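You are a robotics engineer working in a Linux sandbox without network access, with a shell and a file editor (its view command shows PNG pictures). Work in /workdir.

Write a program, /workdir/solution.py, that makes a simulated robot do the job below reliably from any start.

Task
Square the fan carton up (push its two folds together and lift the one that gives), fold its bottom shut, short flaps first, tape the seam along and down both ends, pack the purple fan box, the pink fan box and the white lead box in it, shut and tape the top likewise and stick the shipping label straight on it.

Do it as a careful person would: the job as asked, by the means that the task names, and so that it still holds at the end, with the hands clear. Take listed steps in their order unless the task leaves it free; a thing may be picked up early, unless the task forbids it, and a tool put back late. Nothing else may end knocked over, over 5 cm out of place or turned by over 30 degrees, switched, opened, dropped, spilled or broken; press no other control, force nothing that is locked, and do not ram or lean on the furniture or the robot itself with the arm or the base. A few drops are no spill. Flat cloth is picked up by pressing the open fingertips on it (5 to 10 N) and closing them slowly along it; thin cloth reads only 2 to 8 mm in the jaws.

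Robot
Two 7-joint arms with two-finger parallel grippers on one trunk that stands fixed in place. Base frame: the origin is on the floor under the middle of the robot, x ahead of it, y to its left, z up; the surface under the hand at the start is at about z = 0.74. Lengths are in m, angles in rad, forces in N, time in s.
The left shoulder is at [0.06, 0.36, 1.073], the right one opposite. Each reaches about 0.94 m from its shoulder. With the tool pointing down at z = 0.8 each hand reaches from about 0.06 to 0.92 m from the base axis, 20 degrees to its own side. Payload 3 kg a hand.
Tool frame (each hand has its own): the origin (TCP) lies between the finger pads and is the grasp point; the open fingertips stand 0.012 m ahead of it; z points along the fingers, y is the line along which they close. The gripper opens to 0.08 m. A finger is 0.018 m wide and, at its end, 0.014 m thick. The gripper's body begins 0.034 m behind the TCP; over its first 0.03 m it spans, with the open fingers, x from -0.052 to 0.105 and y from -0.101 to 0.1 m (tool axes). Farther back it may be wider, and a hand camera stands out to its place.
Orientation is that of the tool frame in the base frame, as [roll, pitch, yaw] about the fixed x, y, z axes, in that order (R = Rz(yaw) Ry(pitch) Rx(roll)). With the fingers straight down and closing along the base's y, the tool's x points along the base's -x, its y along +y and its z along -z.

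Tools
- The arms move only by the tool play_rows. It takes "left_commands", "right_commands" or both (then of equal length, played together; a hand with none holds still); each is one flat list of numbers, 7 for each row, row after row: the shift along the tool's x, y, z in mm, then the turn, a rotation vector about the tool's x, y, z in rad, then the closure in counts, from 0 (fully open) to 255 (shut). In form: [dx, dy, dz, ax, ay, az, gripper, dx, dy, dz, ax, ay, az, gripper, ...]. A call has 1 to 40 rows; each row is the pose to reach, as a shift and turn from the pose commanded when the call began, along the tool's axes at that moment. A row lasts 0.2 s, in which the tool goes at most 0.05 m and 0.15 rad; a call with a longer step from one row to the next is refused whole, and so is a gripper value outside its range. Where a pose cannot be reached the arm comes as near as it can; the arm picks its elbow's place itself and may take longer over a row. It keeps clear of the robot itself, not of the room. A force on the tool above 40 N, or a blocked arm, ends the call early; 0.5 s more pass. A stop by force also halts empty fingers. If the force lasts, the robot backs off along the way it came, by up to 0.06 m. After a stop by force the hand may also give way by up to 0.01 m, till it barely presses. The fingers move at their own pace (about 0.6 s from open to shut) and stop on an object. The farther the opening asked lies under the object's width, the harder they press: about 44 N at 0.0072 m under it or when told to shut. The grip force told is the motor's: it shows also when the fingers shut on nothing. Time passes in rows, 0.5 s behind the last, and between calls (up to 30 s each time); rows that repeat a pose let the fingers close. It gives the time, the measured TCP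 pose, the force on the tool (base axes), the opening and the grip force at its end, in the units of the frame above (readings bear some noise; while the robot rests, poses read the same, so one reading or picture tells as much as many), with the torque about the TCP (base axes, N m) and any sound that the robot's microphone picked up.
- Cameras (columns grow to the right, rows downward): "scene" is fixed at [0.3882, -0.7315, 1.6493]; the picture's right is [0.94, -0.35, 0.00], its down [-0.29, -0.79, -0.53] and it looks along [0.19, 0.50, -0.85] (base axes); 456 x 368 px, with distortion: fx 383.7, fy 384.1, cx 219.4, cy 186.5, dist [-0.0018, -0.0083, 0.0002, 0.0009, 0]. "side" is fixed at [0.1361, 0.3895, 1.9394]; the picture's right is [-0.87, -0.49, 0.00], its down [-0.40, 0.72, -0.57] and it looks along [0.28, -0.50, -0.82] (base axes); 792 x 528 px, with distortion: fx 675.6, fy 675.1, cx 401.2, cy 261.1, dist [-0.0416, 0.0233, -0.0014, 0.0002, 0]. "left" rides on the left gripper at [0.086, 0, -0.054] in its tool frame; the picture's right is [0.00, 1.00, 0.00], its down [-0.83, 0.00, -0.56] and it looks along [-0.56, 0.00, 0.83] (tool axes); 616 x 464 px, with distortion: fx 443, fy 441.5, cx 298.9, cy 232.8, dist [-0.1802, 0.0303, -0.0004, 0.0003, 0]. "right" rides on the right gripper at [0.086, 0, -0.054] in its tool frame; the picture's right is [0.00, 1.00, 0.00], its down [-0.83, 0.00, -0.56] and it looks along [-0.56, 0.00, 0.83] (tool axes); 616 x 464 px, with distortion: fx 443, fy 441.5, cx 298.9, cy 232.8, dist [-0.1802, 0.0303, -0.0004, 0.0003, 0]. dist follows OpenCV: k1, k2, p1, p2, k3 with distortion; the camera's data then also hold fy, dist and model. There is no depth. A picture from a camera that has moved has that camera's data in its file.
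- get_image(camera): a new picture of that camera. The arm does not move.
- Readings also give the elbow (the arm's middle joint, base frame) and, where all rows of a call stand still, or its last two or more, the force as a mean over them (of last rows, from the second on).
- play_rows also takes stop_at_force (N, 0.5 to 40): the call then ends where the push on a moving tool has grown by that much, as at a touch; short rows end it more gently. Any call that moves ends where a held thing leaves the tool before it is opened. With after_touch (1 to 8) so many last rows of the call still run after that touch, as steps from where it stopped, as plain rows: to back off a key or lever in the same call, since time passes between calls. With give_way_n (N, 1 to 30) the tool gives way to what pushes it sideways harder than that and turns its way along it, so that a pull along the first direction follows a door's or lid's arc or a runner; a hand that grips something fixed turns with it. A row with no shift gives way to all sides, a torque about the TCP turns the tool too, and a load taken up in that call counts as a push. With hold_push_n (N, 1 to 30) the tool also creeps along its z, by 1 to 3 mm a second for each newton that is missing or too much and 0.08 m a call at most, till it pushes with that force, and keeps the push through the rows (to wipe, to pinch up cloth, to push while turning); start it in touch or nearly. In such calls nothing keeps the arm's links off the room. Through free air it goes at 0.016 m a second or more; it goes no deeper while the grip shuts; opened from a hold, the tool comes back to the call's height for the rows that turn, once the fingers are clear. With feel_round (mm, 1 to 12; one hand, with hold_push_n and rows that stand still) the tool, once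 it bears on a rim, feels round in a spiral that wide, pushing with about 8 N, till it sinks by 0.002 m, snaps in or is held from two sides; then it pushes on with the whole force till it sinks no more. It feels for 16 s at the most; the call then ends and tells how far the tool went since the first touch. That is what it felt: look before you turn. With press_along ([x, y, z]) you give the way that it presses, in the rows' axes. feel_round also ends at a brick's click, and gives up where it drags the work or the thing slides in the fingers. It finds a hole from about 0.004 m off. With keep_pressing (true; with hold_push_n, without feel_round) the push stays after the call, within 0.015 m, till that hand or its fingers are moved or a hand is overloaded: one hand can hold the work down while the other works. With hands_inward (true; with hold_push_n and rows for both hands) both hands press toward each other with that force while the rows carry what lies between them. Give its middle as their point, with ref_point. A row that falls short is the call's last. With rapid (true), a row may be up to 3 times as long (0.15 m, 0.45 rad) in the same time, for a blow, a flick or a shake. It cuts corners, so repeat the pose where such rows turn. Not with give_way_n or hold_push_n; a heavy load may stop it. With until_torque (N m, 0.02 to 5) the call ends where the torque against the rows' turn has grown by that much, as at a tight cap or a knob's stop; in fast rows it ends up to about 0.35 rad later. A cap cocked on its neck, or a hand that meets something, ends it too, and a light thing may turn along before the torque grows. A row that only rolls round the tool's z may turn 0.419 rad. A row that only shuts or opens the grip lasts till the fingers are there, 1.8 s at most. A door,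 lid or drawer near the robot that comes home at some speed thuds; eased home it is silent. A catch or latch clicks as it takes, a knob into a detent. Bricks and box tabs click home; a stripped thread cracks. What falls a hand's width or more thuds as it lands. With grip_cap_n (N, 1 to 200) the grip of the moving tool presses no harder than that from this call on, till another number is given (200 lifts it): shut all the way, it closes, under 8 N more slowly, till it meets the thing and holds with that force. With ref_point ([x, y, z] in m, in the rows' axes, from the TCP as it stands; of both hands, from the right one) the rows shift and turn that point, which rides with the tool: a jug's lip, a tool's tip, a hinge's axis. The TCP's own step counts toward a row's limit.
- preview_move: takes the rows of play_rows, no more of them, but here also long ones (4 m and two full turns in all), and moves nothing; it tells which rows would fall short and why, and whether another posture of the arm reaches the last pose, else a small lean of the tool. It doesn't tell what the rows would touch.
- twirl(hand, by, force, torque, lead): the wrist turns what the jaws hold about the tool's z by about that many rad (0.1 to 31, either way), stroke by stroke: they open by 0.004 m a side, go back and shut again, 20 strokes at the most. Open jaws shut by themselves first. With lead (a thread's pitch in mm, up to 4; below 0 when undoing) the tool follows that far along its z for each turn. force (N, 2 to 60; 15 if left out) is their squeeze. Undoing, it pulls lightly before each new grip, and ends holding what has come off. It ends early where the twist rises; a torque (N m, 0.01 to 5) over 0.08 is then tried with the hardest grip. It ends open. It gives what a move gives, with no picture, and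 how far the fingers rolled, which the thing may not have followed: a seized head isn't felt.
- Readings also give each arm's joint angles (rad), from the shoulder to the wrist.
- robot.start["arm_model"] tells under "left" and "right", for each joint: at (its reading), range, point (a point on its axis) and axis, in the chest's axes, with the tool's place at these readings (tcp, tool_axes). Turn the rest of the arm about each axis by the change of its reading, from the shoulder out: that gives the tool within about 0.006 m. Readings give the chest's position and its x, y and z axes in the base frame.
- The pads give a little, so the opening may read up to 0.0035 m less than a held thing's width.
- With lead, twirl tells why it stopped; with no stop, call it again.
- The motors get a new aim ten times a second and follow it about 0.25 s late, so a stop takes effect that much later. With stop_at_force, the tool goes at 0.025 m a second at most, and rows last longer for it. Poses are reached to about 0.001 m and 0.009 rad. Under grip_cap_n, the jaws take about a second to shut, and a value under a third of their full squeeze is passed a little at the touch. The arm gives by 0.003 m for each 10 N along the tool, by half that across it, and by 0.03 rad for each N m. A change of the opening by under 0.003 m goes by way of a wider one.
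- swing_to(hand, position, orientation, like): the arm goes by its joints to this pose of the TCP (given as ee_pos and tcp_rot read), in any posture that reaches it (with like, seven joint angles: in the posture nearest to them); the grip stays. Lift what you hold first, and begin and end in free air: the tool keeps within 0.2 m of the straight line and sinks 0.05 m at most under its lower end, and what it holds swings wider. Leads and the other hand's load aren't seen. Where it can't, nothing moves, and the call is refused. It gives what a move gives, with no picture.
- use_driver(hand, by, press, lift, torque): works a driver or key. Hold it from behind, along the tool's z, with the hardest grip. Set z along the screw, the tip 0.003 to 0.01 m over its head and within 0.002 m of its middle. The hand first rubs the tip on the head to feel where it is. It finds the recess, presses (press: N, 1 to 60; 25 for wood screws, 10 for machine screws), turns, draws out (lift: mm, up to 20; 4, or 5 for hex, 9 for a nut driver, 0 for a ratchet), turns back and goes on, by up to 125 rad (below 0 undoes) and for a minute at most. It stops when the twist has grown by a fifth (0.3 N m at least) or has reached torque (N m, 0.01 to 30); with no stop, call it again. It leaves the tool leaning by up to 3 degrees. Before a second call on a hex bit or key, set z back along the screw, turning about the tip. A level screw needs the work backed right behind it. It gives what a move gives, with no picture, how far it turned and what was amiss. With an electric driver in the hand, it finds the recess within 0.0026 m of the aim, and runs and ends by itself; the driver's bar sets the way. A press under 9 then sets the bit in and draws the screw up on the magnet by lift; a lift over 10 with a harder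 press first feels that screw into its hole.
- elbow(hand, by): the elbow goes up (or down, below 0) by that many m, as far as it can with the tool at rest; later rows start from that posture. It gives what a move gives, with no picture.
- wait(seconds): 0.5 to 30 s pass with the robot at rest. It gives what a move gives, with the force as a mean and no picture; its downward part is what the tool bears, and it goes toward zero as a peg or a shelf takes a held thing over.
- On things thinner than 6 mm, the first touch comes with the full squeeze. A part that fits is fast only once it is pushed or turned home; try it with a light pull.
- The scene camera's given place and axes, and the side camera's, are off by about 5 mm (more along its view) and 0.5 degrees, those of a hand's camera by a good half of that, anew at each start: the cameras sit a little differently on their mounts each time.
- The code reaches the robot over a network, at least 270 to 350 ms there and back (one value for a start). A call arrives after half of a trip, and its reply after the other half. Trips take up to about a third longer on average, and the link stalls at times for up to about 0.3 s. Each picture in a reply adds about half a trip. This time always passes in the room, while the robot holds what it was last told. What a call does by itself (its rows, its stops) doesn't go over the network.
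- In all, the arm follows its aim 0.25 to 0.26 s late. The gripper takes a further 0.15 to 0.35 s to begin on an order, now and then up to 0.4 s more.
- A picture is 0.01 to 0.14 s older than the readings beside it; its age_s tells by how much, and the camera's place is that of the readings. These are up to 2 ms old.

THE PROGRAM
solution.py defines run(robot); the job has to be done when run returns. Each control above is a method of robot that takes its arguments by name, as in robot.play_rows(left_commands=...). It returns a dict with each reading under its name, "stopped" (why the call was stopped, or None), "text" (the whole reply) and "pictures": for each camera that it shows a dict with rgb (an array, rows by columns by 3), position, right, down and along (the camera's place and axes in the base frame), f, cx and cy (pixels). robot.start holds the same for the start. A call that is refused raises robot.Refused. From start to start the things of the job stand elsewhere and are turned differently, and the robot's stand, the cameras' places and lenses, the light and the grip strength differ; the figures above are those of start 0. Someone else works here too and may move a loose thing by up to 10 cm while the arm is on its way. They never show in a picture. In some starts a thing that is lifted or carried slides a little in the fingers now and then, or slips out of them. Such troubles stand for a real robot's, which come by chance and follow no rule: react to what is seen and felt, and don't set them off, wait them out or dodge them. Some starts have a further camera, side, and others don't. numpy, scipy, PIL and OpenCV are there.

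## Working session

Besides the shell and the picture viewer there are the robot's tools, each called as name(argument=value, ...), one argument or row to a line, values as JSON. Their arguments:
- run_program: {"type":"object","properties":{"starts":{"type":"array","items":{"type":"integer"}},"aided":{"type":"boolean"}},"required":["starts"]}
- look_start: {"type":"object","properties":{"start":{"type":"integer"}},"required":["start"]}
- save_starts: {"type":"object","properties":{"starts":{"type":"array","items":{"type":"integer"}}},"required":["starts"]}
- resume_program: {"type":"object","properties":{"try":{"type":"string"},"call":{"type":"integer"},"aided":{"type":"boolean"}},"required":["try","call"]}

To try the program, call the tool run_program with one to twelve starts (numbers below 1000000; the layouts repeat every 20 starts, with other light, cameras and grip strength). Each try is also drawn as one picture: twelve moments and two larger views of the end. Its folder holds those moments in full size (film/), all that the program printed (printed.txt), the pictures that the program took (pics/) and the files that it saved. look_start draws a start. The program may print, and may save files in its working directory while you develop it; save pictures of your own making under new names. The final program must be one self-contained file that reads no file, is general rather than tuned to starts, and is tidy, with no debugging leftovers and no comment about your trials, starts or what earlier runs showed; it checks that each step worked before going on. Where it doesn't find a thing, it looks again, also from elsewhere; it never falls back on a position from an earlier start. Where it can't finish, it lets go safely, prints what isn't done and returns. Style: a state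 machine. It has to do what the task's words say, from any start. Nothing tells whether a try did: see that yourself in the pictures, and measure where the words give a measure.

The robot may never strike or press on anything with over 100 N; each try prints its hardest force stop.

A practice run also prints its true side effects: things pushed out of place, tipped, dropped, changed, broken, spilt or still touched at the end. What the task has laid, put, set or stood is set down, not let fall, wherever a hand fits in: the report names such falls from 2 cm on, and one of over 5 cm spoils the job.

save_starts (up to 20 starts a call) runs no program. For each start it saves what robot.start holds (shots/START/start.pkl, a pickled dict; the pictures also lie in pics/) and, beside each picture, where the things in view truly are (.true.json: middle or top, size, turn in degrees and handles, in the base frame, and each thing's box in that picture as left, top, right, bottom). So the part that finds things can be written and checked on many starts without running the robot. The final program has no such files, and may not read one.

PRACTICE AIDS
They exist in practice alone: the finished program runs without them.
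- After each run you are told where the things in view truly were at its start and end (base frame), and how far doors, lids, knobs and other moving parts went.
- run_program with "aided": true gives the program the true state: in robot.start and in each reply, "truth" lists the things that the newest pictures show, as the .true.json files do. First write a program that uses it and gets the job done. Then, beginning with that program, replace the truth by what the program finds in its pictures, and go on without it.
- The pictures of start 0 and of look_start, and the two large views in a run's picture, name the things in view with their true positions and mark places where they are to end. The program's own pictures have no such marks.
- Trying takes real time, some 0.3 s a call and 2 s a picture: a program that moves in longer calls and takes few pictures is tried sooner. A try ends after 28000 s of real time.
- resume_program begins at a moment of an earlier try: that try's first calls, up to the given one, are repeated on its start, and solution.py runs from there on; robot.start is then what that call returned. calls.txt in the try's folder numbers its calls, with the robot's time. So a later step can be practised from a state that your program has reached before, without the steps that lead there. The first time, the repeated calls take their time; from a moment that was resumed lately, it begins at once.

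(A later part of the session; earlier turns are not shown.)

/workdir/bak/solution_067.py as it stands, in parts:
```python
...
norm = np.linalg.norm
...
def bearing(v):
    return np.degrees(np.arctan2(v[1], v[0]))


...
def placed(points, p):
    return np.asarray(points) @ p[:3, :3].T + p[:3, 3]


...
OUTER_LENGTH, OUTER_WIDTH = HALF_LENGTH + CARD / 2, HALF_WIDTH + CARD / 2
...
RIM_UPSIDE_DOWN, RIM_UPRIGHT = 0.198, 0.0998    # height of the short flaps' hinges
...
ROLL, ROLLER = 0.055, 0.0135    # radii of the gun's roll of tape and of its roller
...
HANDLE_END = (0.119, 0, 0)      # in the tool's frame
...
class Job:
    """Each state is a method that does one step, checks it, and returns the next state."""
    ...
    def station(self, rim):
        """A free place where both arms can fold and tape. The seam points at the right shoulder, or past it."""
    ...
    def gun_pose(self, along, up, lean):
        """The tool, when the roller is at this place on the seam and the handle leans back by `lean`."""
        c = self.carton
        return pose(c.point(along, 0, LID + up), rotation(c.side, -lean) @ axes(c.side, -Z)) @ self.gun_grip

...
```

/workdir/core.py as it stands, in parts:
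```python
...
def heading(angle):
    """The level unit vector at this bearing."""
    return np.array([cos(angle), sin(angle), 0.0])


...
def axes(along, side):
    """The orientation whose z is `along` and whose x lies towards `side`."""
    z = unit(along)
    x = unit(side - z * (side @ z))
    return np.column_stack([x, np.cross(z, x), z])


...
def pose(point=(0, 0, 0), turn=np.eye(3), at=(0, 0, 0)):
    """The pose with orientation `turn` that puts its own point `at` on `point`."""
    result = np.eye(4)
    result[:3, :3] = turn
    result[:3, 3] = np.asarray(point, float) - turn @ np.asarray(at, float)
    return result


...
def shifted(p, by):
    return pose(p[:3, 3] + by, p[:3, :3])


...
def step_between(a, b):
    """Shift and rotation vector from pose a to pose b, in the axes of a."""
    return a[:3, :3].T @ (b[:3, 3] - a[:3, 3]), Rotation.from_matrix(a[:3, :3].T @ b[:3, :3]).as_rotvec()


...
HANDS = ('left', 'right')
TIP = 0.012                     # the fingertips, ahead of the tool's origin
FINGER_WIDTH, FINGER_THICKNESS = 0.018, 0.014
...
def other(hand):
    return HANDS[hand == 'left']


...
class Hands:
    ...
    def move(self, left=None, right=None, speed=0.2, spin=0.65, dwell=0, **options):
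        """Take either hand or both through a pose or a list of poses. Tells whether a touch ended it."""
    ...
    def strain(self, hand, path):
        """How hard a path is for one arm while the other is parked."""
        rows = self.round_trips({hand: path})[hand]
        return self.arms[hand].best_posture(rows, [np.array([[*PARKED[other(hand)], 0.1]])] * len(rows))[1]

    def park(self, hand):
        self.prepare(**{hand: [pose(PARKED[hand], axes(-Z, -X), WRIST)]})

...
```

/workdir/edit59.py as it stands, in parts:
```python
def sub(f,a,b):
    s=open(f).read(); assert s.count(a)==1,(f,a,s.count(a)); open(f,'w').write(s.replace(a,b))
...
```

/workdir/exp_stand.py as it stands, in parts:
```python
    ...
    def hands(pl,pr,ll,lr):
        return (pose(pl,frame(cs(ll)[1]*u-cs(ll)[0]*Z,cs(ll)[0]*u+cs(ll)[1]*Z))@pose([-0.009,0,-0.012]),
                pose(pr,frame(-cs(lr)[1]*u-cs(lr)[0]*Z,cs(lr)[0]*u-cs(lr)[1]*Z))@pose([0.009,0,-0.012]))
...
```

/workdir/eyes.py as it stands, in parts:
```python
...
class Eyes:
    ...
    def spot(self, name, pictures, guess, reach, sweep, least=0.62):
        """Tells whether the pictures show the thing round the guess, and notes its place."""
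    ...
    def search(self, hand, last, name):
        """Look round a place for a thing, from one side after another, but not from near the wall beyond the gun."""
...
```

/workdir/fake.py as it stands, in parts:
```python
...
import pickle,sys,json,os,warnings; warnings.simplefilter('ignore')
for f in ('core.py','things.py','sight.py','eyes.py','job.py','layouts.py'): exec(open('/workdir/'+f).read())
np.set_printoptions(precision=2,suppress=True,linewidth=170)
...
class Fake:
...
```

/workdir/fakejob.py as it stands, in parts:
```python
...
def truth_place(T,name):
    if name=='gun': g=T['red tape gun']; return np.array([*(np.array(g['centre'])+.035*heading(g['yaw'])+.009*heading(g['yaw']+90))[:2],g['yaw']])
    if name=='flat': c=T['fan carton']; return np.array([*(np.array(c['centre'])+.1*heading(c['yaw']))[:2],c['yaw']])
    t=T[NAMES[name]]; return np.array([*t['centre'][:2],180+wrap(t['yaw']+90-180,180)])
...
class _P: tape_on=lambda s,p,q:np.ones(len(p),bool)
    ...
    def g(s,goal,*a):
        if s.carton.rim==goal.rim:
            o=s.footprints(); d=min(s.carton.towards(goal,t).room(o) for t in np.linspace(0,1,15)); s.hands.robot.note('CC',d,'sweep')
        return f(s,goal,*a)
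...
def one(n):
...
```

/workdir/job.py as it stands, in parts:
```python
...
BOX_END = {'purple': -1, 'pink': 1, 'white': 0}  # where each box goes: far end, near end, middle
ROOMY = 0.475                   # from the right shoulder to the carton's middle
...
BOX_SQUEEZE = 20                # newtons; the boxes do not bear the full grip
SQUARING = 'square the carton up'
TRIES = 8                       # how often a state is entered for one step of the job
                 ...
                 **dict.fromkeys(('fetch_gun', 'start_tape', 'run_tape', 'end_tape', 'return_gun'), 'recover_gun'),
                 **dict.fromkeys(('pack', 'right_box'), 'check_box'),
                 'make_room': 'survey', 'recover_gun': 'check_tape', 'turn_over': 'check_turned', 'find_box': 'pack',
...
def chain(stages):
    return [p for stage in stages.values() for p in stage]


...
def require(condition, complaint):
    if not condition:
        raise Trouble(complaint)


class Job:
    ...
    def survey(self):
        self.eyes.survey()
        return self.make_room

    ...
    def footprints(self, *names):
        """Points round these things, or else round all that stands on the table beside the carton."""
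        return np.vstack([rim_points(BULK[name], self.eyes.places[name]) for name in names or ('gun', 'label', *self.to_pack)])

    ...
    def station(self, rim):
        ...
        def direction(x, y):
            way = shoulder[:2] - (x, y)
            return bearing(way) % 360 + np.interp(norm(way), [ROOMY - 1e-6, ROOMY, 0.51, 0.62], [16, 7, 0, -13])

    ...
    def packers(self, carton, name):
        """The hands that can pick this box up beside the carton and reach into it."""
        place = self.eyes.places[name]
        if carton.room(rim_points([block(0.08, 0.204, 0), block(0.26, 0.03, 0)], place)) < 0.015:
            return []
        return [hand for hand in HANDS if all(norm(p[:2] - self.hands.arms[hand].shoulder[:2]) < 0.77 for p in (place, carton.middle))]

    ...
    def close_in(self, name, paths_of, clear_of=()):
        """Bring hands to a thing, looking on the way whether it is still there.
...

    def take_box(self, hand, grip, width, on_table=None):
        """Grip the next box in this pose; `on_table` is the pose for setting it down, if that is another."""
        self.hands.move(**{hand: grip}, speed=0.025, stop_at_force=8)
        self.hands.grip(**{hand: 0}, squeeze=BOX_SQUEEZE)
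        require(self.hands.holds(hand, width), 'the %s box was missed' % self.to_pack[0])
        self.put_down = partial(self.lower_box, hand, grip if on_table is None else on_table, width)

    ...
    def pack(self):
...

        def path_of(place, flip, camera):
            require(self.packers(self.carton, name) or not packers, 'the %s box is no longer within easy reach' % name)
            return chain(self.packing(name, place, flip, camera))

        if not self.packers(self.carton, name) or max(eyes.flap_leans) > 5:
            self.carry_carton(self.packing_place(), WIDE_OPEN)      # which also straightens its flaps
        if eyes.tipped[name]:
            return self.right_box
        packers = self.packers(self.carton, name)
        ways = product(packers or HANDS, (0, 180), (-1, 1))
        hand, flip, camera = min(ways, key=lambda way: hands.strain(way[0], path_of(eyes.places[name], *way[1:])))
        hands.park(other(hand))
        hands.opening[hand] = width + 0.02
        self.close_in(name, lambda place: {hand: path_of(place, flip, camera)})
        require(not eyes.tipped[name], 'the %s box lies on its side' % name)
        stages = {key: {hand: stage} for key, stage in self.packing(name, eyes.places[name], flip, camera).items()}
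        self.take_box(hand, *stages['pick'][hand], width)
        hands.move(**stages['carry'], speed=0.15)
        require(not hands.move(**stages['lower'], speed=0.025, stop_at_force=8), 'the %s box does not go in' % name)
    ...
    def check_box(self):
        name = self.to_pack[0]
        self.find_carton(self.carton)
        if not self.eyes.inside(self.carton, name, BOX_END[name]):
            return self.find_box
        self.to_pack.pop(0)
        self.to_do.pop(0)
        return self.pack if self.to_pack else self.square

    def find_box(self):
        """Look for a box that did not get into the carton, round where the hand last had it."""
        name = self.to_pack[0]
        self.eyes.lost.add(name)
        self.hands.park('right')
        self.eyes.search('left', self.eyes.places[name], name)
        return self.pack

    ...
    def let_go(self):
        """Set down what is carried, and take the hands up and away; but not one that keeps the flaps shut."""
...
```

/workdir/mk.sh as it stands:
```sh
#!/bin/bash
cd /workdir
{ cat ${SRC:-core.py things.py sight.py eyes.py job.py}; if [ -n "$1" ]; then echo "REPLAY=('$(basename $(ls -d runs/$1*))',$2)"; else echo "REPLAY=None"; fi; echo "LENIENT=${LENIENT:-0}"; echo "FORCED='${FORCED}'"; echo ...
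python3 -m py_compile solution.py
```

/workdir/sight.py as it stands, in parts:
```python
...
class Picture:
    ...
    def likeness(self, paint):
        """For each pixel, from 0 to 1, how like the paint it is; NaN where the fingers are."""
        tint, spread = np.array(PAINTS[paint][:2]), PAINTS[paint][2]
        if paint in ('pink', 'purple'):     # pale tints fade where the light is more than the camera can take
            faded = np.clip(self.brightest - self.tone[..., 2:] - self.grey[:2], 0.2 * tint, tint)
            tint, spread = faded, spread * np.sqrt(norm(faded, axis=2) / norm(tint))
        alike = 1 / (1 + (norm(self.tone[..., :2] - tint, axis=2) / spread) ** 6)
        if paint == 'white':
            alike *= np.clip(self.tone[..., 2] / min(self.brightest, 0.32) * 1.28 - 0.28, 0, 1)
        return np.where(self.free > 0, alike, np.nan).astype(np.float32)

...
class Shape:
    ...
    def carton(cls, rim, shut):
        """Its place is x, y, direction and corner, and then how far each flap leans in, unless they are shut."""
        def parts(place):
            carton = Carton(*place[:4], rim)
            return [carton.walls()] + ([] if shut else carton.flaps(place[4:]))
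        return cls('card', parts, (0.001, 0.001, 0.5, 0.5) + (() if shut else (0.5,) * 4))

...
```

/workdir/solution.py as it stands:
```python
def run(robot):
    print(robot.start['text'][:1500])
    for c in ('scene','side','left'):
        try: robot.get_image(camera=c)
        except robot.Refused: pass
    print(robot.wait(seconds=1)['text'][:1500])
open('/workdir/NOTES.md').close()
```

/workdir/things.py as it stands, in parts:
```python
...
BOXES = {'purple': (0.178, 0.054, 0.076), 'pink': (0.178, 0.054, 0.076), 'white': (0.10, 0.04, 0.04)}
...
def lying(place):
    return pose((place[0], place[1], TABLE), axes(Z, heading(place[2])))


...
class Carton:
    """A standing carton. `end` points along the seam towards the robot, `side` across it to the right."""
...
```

resume_program(
  try="067_start503",
  call=436,
)

```text
start 503: the program ran to its end; ended at 1080 s after 4 calls; force stops 0; side effects: pk carton front top is still touched; pk gun is still touched; picture: runs/068_start503/film.png
truly, at the start (base frame, m): fan carton middle [0.481, -0.304, 0.742], turned -78.0 degrees; purple fan box middle [0.434, -0.041, 0.778], turned -99.0 degrees; fan carton inside top [0.438, -0.314, 0.843], turned -78.0 degrees; pink fan box middle [0.426, 0.122, 0.778], turned -111.0 degrees; white lead box middle [0.53, -0.129, 0.76], turned 94.0 degrees; shipping label middle [0.602, -0.013, 0.815], turned -91.0 degrees; fan carton left bottom flap middle [0.382, -0.306, 0.749], turned to 0.0 degrees (shut 90.0, open 0.0); fan carton left wall middle [0.477, -0.285, 0.749], turned to 2.0 degrees (shut 90.0, open 0.0); fan carton front bottom flap middle [0.382, -0.326, 0.742], turned to 0.0 degrees (shut 90.0, open 0.0); fan carton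 left top flap middle [0.572, -0.264, 0.749], turned to 0.0 degrees (shut 90.0, open 0.0); fan carton front top flap middle [0.58, -0.283, 0.742], turned to 0.0 degrees (shut 90.0, open 0.0); fan carton back bottom flap middle [0.425, -0.521, 0.753], turned to 0.0 degrees (shut 90.0, open 0.0); fan carton back wall middle [0.524, -0.5, 0.753], turned to 178.0 degrees (shut 90.0, open 0.0); fan carton back top flap middle [0.623, -0.478, 0.753], turned to 0.0 degrees (shut 90.0, open 0.0); label feeder middle [0.628, -0.014, 0.777], turned -91.0 degrees
truly, at the end (base frame, m): fan carton middle [0.441, -0.201, 0.792], turned 24.0 degrees; shipping label middle [0.602, -0.013, 0.815], turned -91.0 degrees; fan carton front top flap middle [0.462, -0.248, 0.843], turned to 90.2 degrees (shut 90.0, open 0.0); red tape gun middle [0.25, -0.398, 0.945], turned 27.0 degrees; fan carton left top flap middle [0.416, -0.325, 0.839], turned to 90.0 degrees (shut 90.0, open 0.0); fan carton front bottom flap middle [0.462, -0.248, 0.742], turned to 90.0 degrees (shut 90.0, open 0.0); fan carton right top flap middle [0.546, -0.265, 0.839], turned to 90.0 degrees (shut 90.0, open 0.0); fan carton back top flap middle [0.5, -0.342, 0.843], turned to 90.2 degrees (shut 90.0, open 0.0); fan carton left wall middle [0.37, -0.345, 0.792], turned to 90.9 degrees (shut 90.0, open 0.0); fan carton back wall middle [0.521, -0.389, 0.792], turned to 89.1 degrees (shut 90.0, open 0.0); label feeder middle [0.628, -0.014, 0.777], turned -91.0 degrees
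truly, parts that move: fan carton left bottom flap turns from 90 (shut) to 0 (open) degrees: 0 at the start, 0 to 95.3 on the way, 89.8 at the end; fan carton left wall turns from 90 (shut) to 0 (open) degrees: 2 at the start, 2 to 135 on the way, 90.9 at the end; fan carton front bottom flap turns from 90 (shut) to 0 (open) degrees: 0 at the start, -0.3 to 90.2 on the way, 90 at the end; fan carton left top flap turns from 90 (shut) to 0 (open) degrees: 0 at the start, -0.1 to 97.6 on the way, 90 at the end; fan carton front top flap turns from 90 (shut) to 0 (open) degrees: 0 at the start, -0.6 to 90.2 on the way, 90.2 at the end; fan carton back bottom flap turns from 90 (shut) to 0 (open) degrees: 0 at the start, -17.4 to 90.2 on the way, 90 at the end; fan carton back wall turns from 90 (shut) to 0 (open) degrees: 178 at the start, 45 to 178 on the way, 89.1 at the end; fan carton back top flap turns from 90 (shut) to 0 (open) degrees: 0 at the start, -18.9 to 90.2 on the way, 90.2 at the end
t: 1076.5
left_ee_pos: [0.4231, -0.2409, 0.8591]
left_tcp_rot: [-3.141, 0.387, 2.009]
left_force: [-1.5, 5.3, 12.6]
left_moment: [0.07, 0.1, -0.05]
left_finger_gap: 0.0795
left_grasp_force: 0.0
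left_joint angles: [1.012, 0.625, 0.021, 1.892, 0.113, 0.243, -0.211]
left_elbow: [0.1915, 0.1489, 1.2799]
right_ee_pos: [0.2158, -0.4158, 0.9462]
right_tcp_rot: [1.573, -0.428, -2.709]
right_force: [5.3, 0.5, -4.5]
right_moment: [-0.11, 0.54, 0.18]
right_finger_gap: 0.023
right_grasp_force: 26.3
right_joint angles: [0.03, 0.267, -0.803, 2.615, 0.407, 1.955, -1.189]
right_elbow: [0.202, -0.4148, 1.3608]
right joints allow a turn about the tool's z of: [3.491, -2.443]
the right upper arm leant on something, up to 9 N
chest position: [-0.0003, 0.0003, 1.0731]
chest axes: [[1.0, 0.0, 0.0003], [0.0, 1.0, -0.0002], [-0.0003, 0.0002, 1.0]]
t: 1080.1
left_ee_pos: [0.4231, -0.241, 0.8591]
left_tcp_rot: [-3.141, 0.387, 2.009]
left_force: [-2.0, 4.3, 13.2]
left_mean force: [-1.15, 4.89, 13.86]
left_moment: [0.1, 0.07, -0.03]
left_finger_gap: 0.0795
left_grasp_force: 0.0
left_joint angles: [1.012, 0.625, 0.021, 1.892, 0.113, 0.243, -0.211]
left_elbow: [0.1915, 0.1489, 1.2799]
right_ee_pos: [0.2152, -0.4156, 0.9456]
right_tcp_rot: [1.571, -0.426, -2.705]
right_force: [4.2, -0.1, -4.6]
right_mean force: [4.11, -0.21, -4.42]
right_moment: [-0.08, 0.43, 0.14]
right_finger_gap: 0.023
right_grasp_force: 26.8
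right_joint angles: [0.03, 0.269, -0.801, 2.616, 0.405, 1.953, -1.192]
right_elbow: [0.2029, -0.4129, 1.3593]
the right upper arm leant on something, up to 5 N
chest position: [-0.0003, 0.0003, 1.0731]
chest axes: [[1.0, 0.0, 0.0002], [0.0, 1.0, -0.0002], [-0.0002, 0.0002, 1.0]]
```

```bash
cd /workdir && cp bak/solution_067.py solution.py && export OMP_NUM_THREADS=1 OPENBLAS_NUM_THREADS=1 && cat > t_h.py <<'E'
import sys; sys.argv=['x']; __name__='t'
exec(open('/workdir/fake.py').read())
np.set_printoptions(precision=3)
for n in range(20):
    r=Fake(n); j=Job(r); j.eyes.edge=r.T['edge']-.006; j.to_pack=[]
    for k in('gun','label'): j.eyes.places[k]=truth_place(r.T,k)
    c=j.carton=j.station(RIM_UPRIGHT); sh=j.hands.arms['right'].shoulder
    print(n,c.place[:3],'d %.3f off %.0f'%(norm((c.middle-sh)[:2]),c.direction-bearing(sh-c.middle)%360),*[placed(HANDLE_END,j.gun_pose(OUTER_LENGTH+ROLLER+.007,-.003,l))-sh for l in(-66,)])
E
python3 t_h.py
```

```text
0 [  0.53   -0.26  197.877] d 0.481 off 6 [ 0.088 -0.024 -0.08 ]
1 [  0.366  -0.04  242.272] d 0.443 off 16 [ 0.119 -0.036 -0.079]
2 [  0.54   -0.14  202.485] d 0.528 off -2 [ 0.109  0.066 -0.079]
3 [  0.46   -0.29  205.921] d 0.406 off 16 [ 0.039 -0.106 -0.08 ]
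4 [  0.388  -0.045 239.863] d 0.455 off 16 [ 0.126 -0.033 -0.08 ]
5 [  0.404  -0.135 229.195] d 0.411 off 16 [ 0.081 -0.079 -0.079]
6 [  0.53   -0.14  204.032] d 0.519 off -1 [ 0.103  0.056 -0.08 ]
7 [  0.432  -0.05  224.957] d 0.484 off 5 [ 0.088  0.026 -0.08 ]
8 [  0.43   -0.055 225.585] d 0.480 off 6 [ 0.089  0.018 -0.08 ]
9 [  0.52   -0.22  202.774] d 0.481 off 6 [ 0.089 -0.015 -0.079]
10 [  0.53   -0.14  204.016] d 0.519 off -1 [ 0.103  0.056 -0.079]
11 [  0.54   -0.14  202.469] d 0.528 off -2 [ 0.109  0.066 -0.079]
12 [  0.452  -0.11  228.528] d 0.465 off 16 [ 0.126 -0.051 -0.08 ]
13 [  0.439  -0.135 226.686] d 0.441 off 16 [ 0.103 -0.067 -0.079]
14 [  0.338  -0.095 239.644] d 0.384 off 16 [ 0.075 -0.082 -0.08 ]
15 [  0.48   -0.135 214.867] d 0.476 off 7 [ 0.09  -0.005 -0.08 ]
16 [  0.55   -0.14  200.979] d 0.537 off -3 [ 0.115  0.076 -0.079]
17 [  0.637  -0.14  188.154] d 0.618 off -13 [ 0.179  0.163 -0.08 ]
18 [  0.573  -0.14  197.528] d 0.558 off -6 [ 0.13   0.099 -0.08 ]
19 [  0.352  -0.085 239.277] d 0.401 off 16 [ 0.087 -0.07  -0.08 ]
```

```bash
cd /workdir && export OMP_NUM_THREADS=1 OPENBLAS_NUM_THREADS=1 && cat > edit65.py <<'E'
from edit59 import sub
sub('job.py',"[ROOMY - 1e-6, ROOMY, 0.51, 0.62], [16, 7, 0, -13])","[0.41, 0.44, ROOMY - 1e-6, ROOMY, 0.51, 0.62], [20, 16, 16, 7, 0, -13])")
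sub('sight.py','''        if paint == 'white':
            alike *= np.clip(self.tone[..., 2] / min(self.brightest, 0.32) * 1.28 - 0.28, 0, 1)
''','''        if paint == 'white':                # which is brighter than the table in the same picture
            greys = self.tone[norm(self.tone[..., :2], axis=2) < 0.06, 2]
            table = np.clip(np.percentile([0, *greys[::7]], 60), -0.25, 0.25)
            alike *= np.clip((self.tone[..., 2] - table) / np.clip(self.brightest - table, 0.05, 0.32) * 1.28 - 0.28, 0, 1)
''')
sub('job.py','''SQUARING = ''','''FINGER_ROOM = 0.056             # what an open finger needs, from the middle of a box
SQUARING = ''')
sub('job.py',"('pack', 'right_box'), 'check_box'","('pack', 'free_box', 'right_box'), 'check_box'")
sub('job.py','''    def take_box(self, hand''','''    def finger_room(self, place, along=0, leeway=0.02):
        """How far tall things are to either side of the next box at this place, about so far along it."""
        tall = self.footprints('label', *(name for name in self.to_pack[1:] if BOX_END[name]))
        ahead, aside = (tall - place[:2]).dot(lying(place)[:2, :2]).T
        return np.maximum(abs(aside), abs(ahead - along) - leeway - FINGER_WIDTH / 2 + FINGER_ROOM).min()

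    def take_box(self, hand''')
sub('job.py','''        self.hands.grip(**{hand: 0}, squeeze=BOX_SQUEEZE)
''','''        require(norm(step_between(self.hands.aim[hand], grip)[0]) < 0.007, 'the fingers met something')
        self.hands.grip(**{hand: 0}, squeeze=BOX_SQUEEZE)
''')
sub('job.py','''            return self.right_box
''','''            return self.right_box
        if self.finger_room(eyes.places[name]) < FINGER_ROOM:
            return self.free_box
''')
sub('job.py','''            require(self.packers(self.carton, name) or not packers, 'the %s box is no longer within easy reach' % name)
''','''            require(self.packers(self.carton, name) or not packers, 'the %s box is no longer within easy reach' % name)
            require(self.finger_room(place) > FINGER_ROOM - 0.004, 'no room beside the %s box' % name)
''')
sub('job.py','''        name = self.to_pack[0]
        self.eyes.lost.add(name)
        self.hands.park('right')
        self.eyes.search('left', self.eyes.places[name], name)
        return self.pack
''','''        eyes, (name, *others) = self.eyes, self.to_pack
        eyes.lost.add(name)
        self.hands.park('right')
        eyes.search('left', eyes.places[name], name)
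        for neighbour in ('label', *others):
            eyes.spot(neighbour, eyes.latest, eyes.places[neighbour], 0.13, 40, 0.85)
        return self.pack

    def free_box(self):
        """Draw a box away from its neighbours, by whichever part of it the fingers have room at."""
        hands, eyes, name = self.hands, self.eyes, self.to_pack[0]
        length, width, height = BOXES[name]
        enough, shifts = FINGER_ROOM + 0.015, [heading(angle) * far for angle in range(0, 360, 15) for far in (0.01, 0.025, 0.04)]

        def drawing(place, flip):
            along = max(np.linspace(-0.46, 0.46, 21) * length, key=lambda x: (min(self.finger_room(place, x, 0), enough), -abs(x)))
            shift = max(shifts, key=lambda by: (min(self.finger_room(place + by), enough), -norm(by)))
            grip = pose(placed((along, 0, 0.75 * height), lying(place)), axes(-Z, heading(place[2] + flip)), (0, 0, TIP))
            return [grip @ pose((0.07, 0, -0.25)), shifted(grip, Z * 0.08), grip, shifted(grip, shift + Z * 0.002)]

        hand, flip = min(product(HANDS, (0, 180)), key=lambda way: hands.strain(way[0], drawing(eyes.places[name], way[1])))
        hands.park(other(hand))
        hands.opening[hand] = width + 0.012
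        *_, grip, drawn = self.close_in(name, lambda place: {hand: drawing(place, flip)})[hand]
        self.take_box(hand, grip, width)
        self.put_down = None    # it stays on the table
        hands.move(**{hand: drawn}, speed=0.025, stop_at_force=8)
        hands.grip(**{hand: width + 0.012})
        hands.shift(**{hand: Z * 0.08})
        return self.find_box
''')
E
python3 edit65.py && python3 t_h.py | sed -n '4p;6p;15p;20p'; TOP=1 timeout 500 python3 fake.py 3 5 14 19 | cut -c1-200; cat > t_fr.py <<'E'
import sys; sys.argv=['x']; __name__='t'
exec(open('/workdir/fake.py').read())
for n in range(20):
    r=Fake(n); j=Job(r); o=[]
    for k in('label',*BOXES): j.eyes.places[k]=truth_place(r.T,k)
    while j.to_pack: o.append(round(1000*j.finger_room(j.eyes.places[j.to_pack[0]]))); j.to_pack.pop(0)
    print(n,o,end=' ')
E
python3 t_fr.py
```

```text
3 [  0.46   -0.295 209.225] d 0.405 off 20 [ 0.049 -0.131 -0.08 ]
5 [  0.418  -0.145 229.993] d 0.418 off 19 [ 0.099 -0.093 -0.079]
14 [  0.338  -0.1   243.1  ] d 0.381 off 20 [ 0.096 -0.098 -0.08 ]
19 [  0.366  -0.095 240.889] d 0.405 off 20 [ 0.111 -0.086 -0.08 ]
 3 squ:0.46,-0.29,209 L-66 fac:0.46,-0.21,180 t=516
     fold_short: lC 0.005 label:h53@fol351; AA 0.018 l:h/knob@fol350
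 5 squ:0.42,-0.14,229 L-66 fac:0.46,-0.17,180 t=509
     fold_short: AA 0.018 l:h/knob@fol350
     fold_long: lJ 0.080 j7@fol374; AA 0.017 l:f23/f14@fol386
14 squ:0.34,-0.10,243 L-66 fac:0.41,-0.18,180 t=517
     fold_short: lJ 0.061 j4@fol342; AA 0.018 l:h/knob@fol350
     face_feeder: CC 0.005 sweep@lin673
19 squ:0.37,-0.09,240 L-66 fac:0.41,-0.17,180 t=515
     fold_short: AA 0.018 l:h/knob@fol350
     start_tape: rC 0.002 leaflet:link15@sta519
0 [66, 80, 140] 1 [92, 108, 170] 2 [82, 193, 92] 3 [115, 166, 55] 4 [128, 196, 95] 5 [113, 187, 140] 6 [83, 107, 188] 7 [80, 153, 140] 8 [107, 191, 171] 9 [106, 93, 196] 10 [60, 143, 64] 11 [88, 126, 185] 12 [176, 217, 117] 13 [91, 167, 99] 14 [49, 174, 140] 15 [103, 89, 94] 16 [125, 199, 164] 17 [80, 181, 130] 18 [103, 197, 81] 19 [130, 260, 153] 
```

```bash
cd /workdir && export OMP_NUM_THREADS=1 OPENBLAS_NUM_THREADS=1 && cp job.py /tmp/job_new.py && for v in 16 18.5; do sed -i "s/\[20, 16, 16, 7/[$v, 16, 16, 7/" job.py; echo "== $v"; TOP=1 timeout 250 python3 fake.py 3 5 14 19 | cut -c1-160; cp /tmp/job_new.py job.py; done
```

```text
== 16
 3 squ:0.46,-0.29,205 L-66 fac:0.46,-0.21,180 t=516
     fold_short: lC 0.006 label:h53@fol351; AA 0.018 l:h/knob@fol350
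 5 squ:0.40,-0.13,229 L-66 fac:0.46,-0.18,180 t=510
     fold_short: AA 0.018 l:h/knob@fol350
     fold_long: lJ 0.050 j7@fol373; AA 0.018 l:wr/f7@fol383
14 squ:0.34,-0.09,239 L-66 fac:0.41,-0.18,180 t=516
     fold_short: lJ 0.079 j4@fol342; AA 0.018 l:h/knob@fol350
     face_feeder: CC 0.005 sweep@lin673
19 squ:0.35,-0.08,239 L-66 fac:0.41,-0.17,180 t=516
     fold_short: AA 0.018 l:h/knob@fol350
== 18.5
 3 squ:0.46,-0.29,207 L-66 fac:0.46,-0.21,180 t=516
     fold_short: lC 0.008 label:h53@fol351; AA 0.018 l:h/knob@fol350
 5 squ:0.42,-0.14,228 L-66 fac:0.46,-0.17,180 t=509
     fold_short: AA 0.018 l:h/knob@fol350
     fold_long: lJ 0.078 j7@fol373; AA 0.020 l:wr/f7@fol383
14 squ:0.34,-0.10,241 L-66 fac:0.41,-0.18,180 t=516
     fold_short: lJ 0.073 j4@fol342; AA 0.018 l:h/knob@fol350
     face_feeder: CC 0.006 sweep@lin673
19 squ:0.37,-0.09,239 L-66 fac:0.41,-0.17,180 t=515
     fold_short: AA 0.018 l:h/knob@fol350
     start_tape: rC 0.002 leaflet:link15@sta519
```

```bash
cd /workdir && export OMP_NUM_THREADS=1 OPENBLAS_NUM_THREADS=1 && cat > t_h2.py <<'E'
import sys,os; sys.argv=['x']; __name__='t'; os.environ['TOP']='1'; os.environ['END']='end_tape'
exec(open('/workdir/fake.py').read())
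np.set_printoptions(precision=3)
_f=Job.feel_wall
def f(s,along,*a):
    if along>0 and s.hands.aim['right'][2,3]>.94:
        r=s.hands.robot; A=r.arms['right']; ax=A.chain(r.q['right'][None])[3][0,1]; ax=ax*np.sign(ax[1]); v=placed(HANDLE_END,s.hands.aim['right'])-A.shoulder
        print(n,s.carton.place[:3],r.q['right'][:3],np.array([v@np.cross(ax,Z),v@ax,v[2]]))
    return _f(s,along,*a)
Job.feel_wall=f
for n in (3,5,14,19,0,15): one(n)
E
for v in 16 20; do sed -i "s/\[20, 16, 16, 7/[$v, 16, 16, 7/" job.py; echo "== $v"; timeout 250 python3 t_h2.py; cp /tmp/job_new.py job.py; done
```

```text
== 16
3 [  0.46   -0.29  205.921] [-0.707  0.164 -0.133] [ 0.098 -0.055 -0.08 ]
5 [  0.404  -0.135 229.195] [-0.049  0.18  -0.363] [ 0.085 -0.075 -0.079]
14 [  0.338  -0.095 239.644] [-0.374  0.142  0.062] [ 0.1   -0.049 -0.08 ]
19 [  0.352  -0.085 239.277] [ 0.024  0.165 -0.286] [ 0.085 -0.072 -0.08 ]
0 [  0.53   -0.26  197.877] [-0.188  0.055 -0.432] [ 0.123  0.011 -0.029]
15 [  0.48   -0.135 214.867] [ 0.37   0.075 -0.712] [ 0.118 -0.028 -0.029]
== 20
3 [  0.46   -0.295 209.225] [-0.723  0.208 -0.105] [ 0.124 -0.066 -0.08 ]
5 [  0.418  -0.145 229.993] [-0.428  0.208 -0.004] [ 0.129 -0.043 -0.079]
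14 [  0.338  -0.1   243.1  ] [ 0.004  0.192 -0.286] [ 0.096 -0.099 -0.08 ]
19 [  0.366  -0.095 240.889] [ 0.002  0.216 -0.27 ] [ 0.111 -0.086 -0.08 ]
0 [  0.53   -0.26  197.877] [-0.188  0.055 -0.432] [ 0.123  0.011 -0.029]
15 [  0.48   -0.135 214.867] [ 0.37   0.075 -0.712] [ 0.118 -0.028 -0.029]
```

```bash
cd /workdir && export OMP_NUM_THREADS=1 OPENBLAS_NUM_THREADS=1 && python3 - <<'E'
from edit59 import sub
sub('job.py',"""            return bearing(way) % 360 + np.interp(norm(way), [0.41, 0.44, ROOMY - 1e-6, ROOMY, 0.51, 0.62], [20, 16, 16, 7, 0, -13])
""","""            past = np.interp(norm(way), [ROOMY - 1e-6, ROOMY, 0.51, 0.62], [16, 7, 0, -13])
            return max(bearing(way) % 360 + past, 210 if norm(way) < 0.43 else 0)   # the gun's handle must clear the shoulder
""")
E
TOP=1 timeout 200 python3 fake.py 3 | cut -c1-200
cat > exp_free.py <<'E'
def experiment(robot):
    j=Job(robot); hands,eyes=j.hands,j.eyes; eyes.survey(); j.carton=Carton(.5,-.25,180,90,RIM_UPRIGHT)
    room=lambda: print('room',j.to_pack[0],eyes.places[j.to_pack[0]],eyes.places['pink'],round(j.finger_room(eyes.places[j.to_pack[0]]),3))
    room()
    if eyes.places['purple'][1]<-.03: j.to_pack=['white']; push=None
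    else:
        pl=eyes.places['purple']; d=j.finger_room(pl)-.027-.008; f=heading(pl[2]-90)
        path=lambda pl:{'left':[g@pose((.07,0,-.25)) if k==0 else shifted(g,[0,Z*.08,Z*0,f*d+Z*.002][k]) for g in [pose(placed((.075,0,.057),lying(pl)),axes(-Z,heading(pl[2])),(0,0,TIP))] for k in range(4)]}
        hands.park('right'); hands.opening['left']=.066; p=j.close_in('purple',path)['left']; j.take_box('left',p[2],.054); hands.move(left=p[3],speed=.03); hands.grip(left=.062); hands.shift(left=Z*.08)
    j.find_box(); room()
    for k in range(3):
        try: j.free_box()
        except Trouble as e: print('TROUBLE',e); j.let_go()
        j.find_box(); room()
        if j.finger_room(eyes.places[j.to_pack[0]])>FINGER_ROOM: break
E
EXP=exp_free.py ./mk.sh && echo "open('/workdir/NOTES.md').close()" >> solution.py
```

```text
 3 squ:0.46,-0.29,210 L-66 fac:0.46,-0.21,180 t=516
     fold_short: lC 0.003 label:h53@fol352; AA 0.018 l:h/knob@fol351
```

run_program(
  starts=[500,502,503,414],
  aided=true,
)

```text
start 500: the program ran to its end; ended at 116 s after 54 calls; force stops 0; side effects: none; picture: runs/069_start500/film.png
truly, at the start (base frame, m): fan carton middle [0.548, -0.27, 0.742], turned -90.0 degrees; purple fan box middle [0.485, -0.012, 0.778], turned -90.0 degrees; fan carton inside top [0.503, -0.27, 0.843], turned -90.0 degrees; pink fan box middle [0.553, 0.087, 0.778], turned 94.0 degrees; white lead box middle [0.498, -0.091, 0.76], turned -89.0 degrees; shipping label middle [0.668, -0.04, 0.815], turned -90.0 degrees; label feeder middle [0.694, -0.04, 0.777], turned -90.0 degrees; new impeller middle [0.523, 0.315, 0.752], turned -90.0 degrees; fan carton back bottom flap middle [0.447, -0.47, 0.753], turned to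 0.0 degrees (shut 90.0, open 0.0); red scrap tray middle [0.648, 0.275, 0.755], turned -90.0 degrees; fan carton back wall middle [0.548, -0.47, 0.753], turned to 178.0 degrees (shut 90.0, open 0.0); fan carton left bottom flap middle [0.451, -0.25, 0.749], turned to 0.0 degrees (shut 90.0, open 0.0); fan carton front bottom flap middle [0.447, -0.27, 0.742], turned to 0.0 degrees (shut 90.0, open 0.0); fan carton right bottom flap middle [0.45, -0.49, 0.745], turned to -0.0 degrees (shut 90.0, open 0.0); fan carton left wall middle [0.548, -0.25, 0.749], turned to 2.0 degrees (shut 90.0, open 0.0); fan carton back top flap middle [0.649, -0.47, 0.753], turned to 0.0 degrees (shut 90.0, open 0.0)
truly, at the end (base frame, m): fan carton middle [0.548, -0.27, 0.742], turned -90.0 degrees; purple fan box middle [0.467, -0.018, 0.778], turned -90.0 degrees; fan carton inside top [0.503, -0.27, 0.843], turned -90.0 degrees; pink fan box middle [0.553, 0.087, 0.778], turned 94.0 degrees; white lead box middle [0.498, -0.091, 0.76], turned -89.0 degrees; shipping label middle [0.668, -0.04, 0.815], turned -90.0 degrees
truly, parts that move: fan carton back bottom flap turns from 90 (shut) to 0 (open) degrees: 0 at the start, 0 to 0 on the way, 0 at the end; fan carton back wall turns from 90 (shut) to 0 (open) degrees: 178 at the start, 178 to 178 on the way, 178 at the end; fan carton left bottom flap turns from 90 (shut) to 0 (open) degrees: 0 at the start, 0 to 0 on the way, 0 at the end; fan carton front bottom flap turns from 90 (shut) to 0 (open) degrees: 0 at the start, 0 to 0 on the way, 0 at the end; fan carton right bottom flap turns from 90 (shut) to 0 (open) degrees: -0 at the start, -0 to -0 on the way, -0 at the end; fan carton left wall turns from 90 (shut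) to 0 (open) degrees: 2 at the start, 2 to 2 on the way, 2 at the end; fan carton back top flap turns from 90 (shut) to 0 (open) degrees: 0 at the start, 0 to 0 on the way, 0 at the end; fan carton left top flap turns from 90 (shut) to 0 (open) degrees: 0 at the start, 0 to 0 on the way, 0 at the end
#12 room purple [  0.4852  -0.0111 180.1912] [  0.5548   0.0856 184.2603] 0.063
#33 room purple [  0.4879   0.0152 179.3175] [  0.5544   0.0883 183.6006] 0.041
#54 room purple [  0.4683  -0.0176 180.6698] [  0.5542   0.0879 183.4997] 0.073

start 502: the program ran to its end; ended at 115 s after 54 calls; force stops 0; side effects: none; picture: runs/069_start502/film.png
truly, at the start (base frame, m): fan carton middle [0.561, -0.196, 0.742], turned -98.0 degrees; purple fan box middle [0.531, 0.086, 0.778], turned -91.0 degrees; fan carton inside top [0.517, -0.19, 0.843], turned -98.0 degrees; pink fan box middle [0.546, 0.26, 0.778], turned 10.0 degrees; white lead box middle [0.593, 0.004, 0.76], turned -83.0 degrees; shipping label middle [0.721, 0.049, 0.815], turned -94.0 degrees; fan carton left bottom flap middle [0.467, -0.162, 0.749], turned to 0.0 degrees (shut 90.0, open 0.0); fan carton front bottom flap middle [0.461, -0.182, 0.742], turned to 0.0 degrees (shut 90.0, open 0.0); fan carton left wall middle [0.564, -0.176, 0.749], turned to 2.0 degrees (shut 90.0, open 0.0); fan carton back bottom flap middle [0.432, -0.38, 0.753], turned to 0.0 degrees (shut 90.0, open 0.0); fan carton back wall middle [0.533, -0.394, 0.753], turned to 178.0 degrees (shut 90.0, open 0.0); fan carton right bottom flap middle [0.433, -0.4, 0.745], turned to -0.0 degrees (shut 90.0, open 0.0); fan carton right wall middle [0.53, -0.414, 0.745], turned to 2.0 degrees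 (shut 90.0, open 0.0); new impeller middle [0.573, 0.415, 0.752], turned -90.0 degrees; fan carton left top flap middle [0.66, -0.19, 0.749], turned to 0.0 degrees (shut 90.0, open 0.0); fan carton front top flap middle [0.661, -0.21, 0.742], turned to 0.0 degrees (shut 90.0, open 0.0)
truly, at the end (base frame, m): fan carton middle [0.561, -0.196, 0.742], turned -98.0 degrees; purple fan box middle [0.511, 0.098, 0.778], turned -91.0 degrees; fan carton inside top [0.517, -0.19, 0.843], turned -98.0 degrees; pink fan box middle [0.546, 0.26, 0.778], turned 10.0 degrees; white lead box middle [0.593, 0.004, 0.76], turned -83.0 degrees; shipping label middle [0.721, 0.049, 0.815], turned -94.0 degrees
truly, parts that move: fan carton left bottom flap turns from 90 (shut) to 0 (open) degrees: 0 at the start, 0 to 0 on the way, 0 at the end; fan carton front bottom flap turns from 90 (shut) to 0 (open) degrees: 0 at the start, 0 to 0 on the way, 0 at the end; fan carton left wall turns from 90 (shut) to 0 (open) degrees: 2 at the start, 2 to 2 on the way, 2 at the end; fan carton back bottom flap turns from 90 (shut) to 0 (open) degrees: 0 at the start, 0 to 0 on the way, 0 at the end; fan carton back wall turns from 90 (shut) to 0 (open) degrees: 178 at the start, 178 to 178 on the way, 178 at the end; fan carton right bottom flap turns from 90 (shut) to 0 (open) degrees: -0 at the start, -0 to -0 on the way, -0 at the end; fan carton right wall turns from 90 (shut) to 0 (open) degrees: 2 at the start, 2 to 2 on the way, 2 at the end; fan carton left top flap turns from 90 (shut) to 0 (open) degrees: 0 at the start, 0 to 0 on the way, 0 at the end
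#12 room purple [  0.5316   0.085  178.6304] [ 0.5481  0.2592 99.8439] 0.082
#33 room purple [  0.5352   0.1331 178.7622] [ 0.5471  0.2611 99.8861] 0.036
#54 room purple [  0.5142   0.0974 179.2975] [ 0.5481  0.26   99.836 ] 0.071

start 503: the program ran to its end; ended at 140 s after 61 calls; force stops 0; side effects: none; picture: runs/069_start503/film.png
truly, at the start (base frame, m): fan carton middle [0.481, -0.304, 0.742], turned -78.0 degrees; purple fan box middle [0.434, -0.041, 0.778], turned -99.0 degrees; fan carton inside top [0.438, -0.314, 0.843], turned -78.0 degrees; pink fan box middle [0.426, 0.122, 0.778], turned -111.0 degrees; white lead box middle [0.53, -0.129, 0.76], turned 94.0 degrees; shipping label middle [0.602, -0.013, 0.815], turned -91.0 degrees; fan carton left bottom flap middle [0.382, -0.306, 0.749], turned to 0.0 degrees (shut 90.0, open 0.0); fan carton left wall middle [0.477, -0.285, 0.749], turned to 2.0 degrees (shut 90.0, open 0.0); fan carton front bottom flap middle [0.382, -0.326, 0.742], turned to 0.0 degrees (shut 90.0, open 0.0); fan carton left top flap middle [0.572, -0.264, 0.749], turned to 0.0 degrees (shut 90.0, open 0.0); fan carton front top flap middle [0.58, -0.283, 0.742], turned to 0.0 degrees (shut 90.0, open 0.0); fan carton back bottom flap middle [0.425, -0.521, 0.753], turned to 0.0 degrees (shut 90.0, open 0.0); fan carton back wall middle [0.524, -0.5, 0.753], turned to 178.0 degrees (shut 90.0, open 0.0); fan carton back top flap middle [0.623, -0.478, 0.753], turned to 0.0 degrees (shut 90.0, open 0.0); label feeder middle [0.628, -0.014, 0.777], turned -91.0 degrees
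truly, at the end (base frame, m): fan carton middle [0.481, -0.304, 0.742], turned -78.0 degrees; purple fan box middle [0.434, -0.036, 0.778], turned -96.0 degrees; fan carton inside top [0.438, -0.314, 0.843], turned -78.0 degrees; pink fan box middle [0.426, 0.122, 0.778], turned -111.0 degrees; white lead box middle [0.518, -0.149, 0.76], turned 94.0 degrees; shipping label middle [0.602, -0.013, 0.815], turned -91.0 degrees; fan carton back bottom flap middle [0.425, -0.521, 0.753], turned to 0.0 degrees (shut 90.0, open 0.0)
truly, parts that move: fan carton left bottom flap turns from 90 (shut) to 0 (open) degrees: 0 at the start, 0 to 0 on the way, 0 at the end; fan carton left wall turns from 90 (shut) to 0 (open) degrees: 2 at the start, 2 to 2 on the way, 2 at the end; fan carton front bottom flap turns from 90 (shut) to 0 (open) degrees: 0 at the start, 0 to 0 on the way, 0 at the end; fan carton left top flap turns from 90 (shut) to 0 (open) degrees: 0 at the start, 0 to 0 on the way, 0 at the end; fan carton front top flap turns from 90 (shut) to 0 (open) degrees: 0 at the start, 0 to 0 on the way, 0 at the end; fan carton back bottom flap turns from 90 (shut) to 0 (open) degrees: 0 at the start, 0 to 0 on the way, 0 at the end; fan carton back wall turns from 90 (shut) to 0 (open) degrees: 178 at the start, 178 to 178 on the way, 178 at the end; fan carton back top flap turns from 90 (shut) to 0 (open) degrees: 0 at the start, 0 to 0 on the way, 0 at the end
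#12 room purple [  0.4349  -0.0414 171.0729] [  0.4262   0.1214 159.1004] 0.115
#19 room white [  0.5296  -0.1285 184.5298] [  0.4262   0.1214 159.1004] 0.055
#29 TROUBLE the fingers met something
#40 room white [  0.5286  -0.1283 184.4078] [  0.4262   0.1214 159.1004] 0.054
#61 room white [  0.5167  -0.1486 184.3465] [  0.4262   0.1214 159.1004] 0.073

start 414: the program ran to its end; ended at 119 s after 54 calls; force stops 0; side effects: none; picture: runs/069_start414/film.png
truly, at the start (base frame, m): fan carton middle [0.398, -0.17, 0.742], turned -90.0 degrees; purple fan box middle [0.335, 0.088, 0.778], turned -90.0 degrees; fan carton inside top [0.353, -0.17, 0.843], turned -90.0 degrees; pink fan box middle [0.308, 0.227, 0.778], turned 166.0 degrees; white lead box middle [0.348, 0.009, 0.76], turned -89.0 degrees; shipping label middle [0.518, 0.06, 0.815], turned -90.0 degrees; label feeder middle [0.544, 0.06, 0.777], turned -90.0 degrees; leaflet middle [0.737, -0.29, 0.873], turned -90.0 degrees; fan carton back top flap middle [0.499, -0.37, 0.753], turned to 0.0 degrees (shut 90.0, open 0.0); red scrap tray middle [0.498, 0.375, 0.755], turned -90.0 degrees; fan carton back wall middle [0.398, -0.37, 0.753], turned to 178.0 degrees (shut 90.0, open 0.0); fan carton front top flap middle [0.499, -0.17, 0.742], turned to 0.0 degrees (shut 90.0, open 0.0); fan carton left top flap middle [0.495, -0.15, 0.749], turned to 0.0 degrees (shut 90.0, open 0.0); leaflet middle [0.717, 0.54, 0.873], turned -90.0 degrees; fan carton left wall middle [0.398, -0.15, 0.749], turned to 2.0 degrees (shut 90.0, open 0.0); fan carton back bottom flap middle [0.297, -0.37, 0.753], turned to 0.0 degrees (shut 90.0, open 0.0)
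truly, at the end (base frame, m): fan carton middle [0.398, -0.17, 0.742], turned -90.0 degrees; purple fan box middle [0.372, 0.104, 0.778], turned -90.0 degrees; fan carton inside top [0.353, -0.17, 0.843], turned -90.0 degrees; pink fan box middle [0.309, 0.233, 0.778], turned 165.0 degrees; white lead box middle [0.348, 0.009, 0.76], turned -89.0 degrees; shipping label middle [0.518, 0.06, 0.815], turned -90.0 degrees; red tape gun middle [0.407, -0.611, 0.769], turned 10.0 degrees
truly, parts that move: fan carton back top flap turns from 90 (shut) to 0 (open) degrees: 0 at the start, 0 to 0 on the way, 0 at the end; fan carton back wall turns from 90 (shut) to 0 (open) degrees: 178 at the start, 178 to 178 on the way, 178 at the end; fan carton front top flap turns from 90 (shut) to 0 (open) degrees: 0 at the start, 0 to 0 on the way, 0 at the end; fan carton left top flap turns from 90 (shut) to 0 (open) degrees: 0 at the start, 0 to 0 on the way, 0 at the end; fan carton left wall turns from 90 (shut) to 0 (open) degrees: 2 at the start, 2 to 2 on the way, 2 at the end; fan carton back bottom flap turns from 90 (shut) to 0 (open) degrees: 0 at the start, 0 to 0 on the way, 0 at the end; fan carton right bottom flap turns from 90 (shut) to 0 (open) degrees: -0 at the start, -0 to -0 on the way, -0 at the end; fan carton right top flap turns from 90 (shut) to 0 (open) degrees: -0 at the start, -0 to -0 on the way, -0 at the end
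#12 room purple [  0.3344   0.0869 179.7455] [  0.3068   0.2257 255.3743] 0.051
#33 room purple [  0.3353   0.1027 180.235 ] [  0.3108   0.2334 255.4242] 0.046
#54 room purple [  0.3722   0.1038 179.2943] [  0.3107   0.2334 255.2184] 0.076
```

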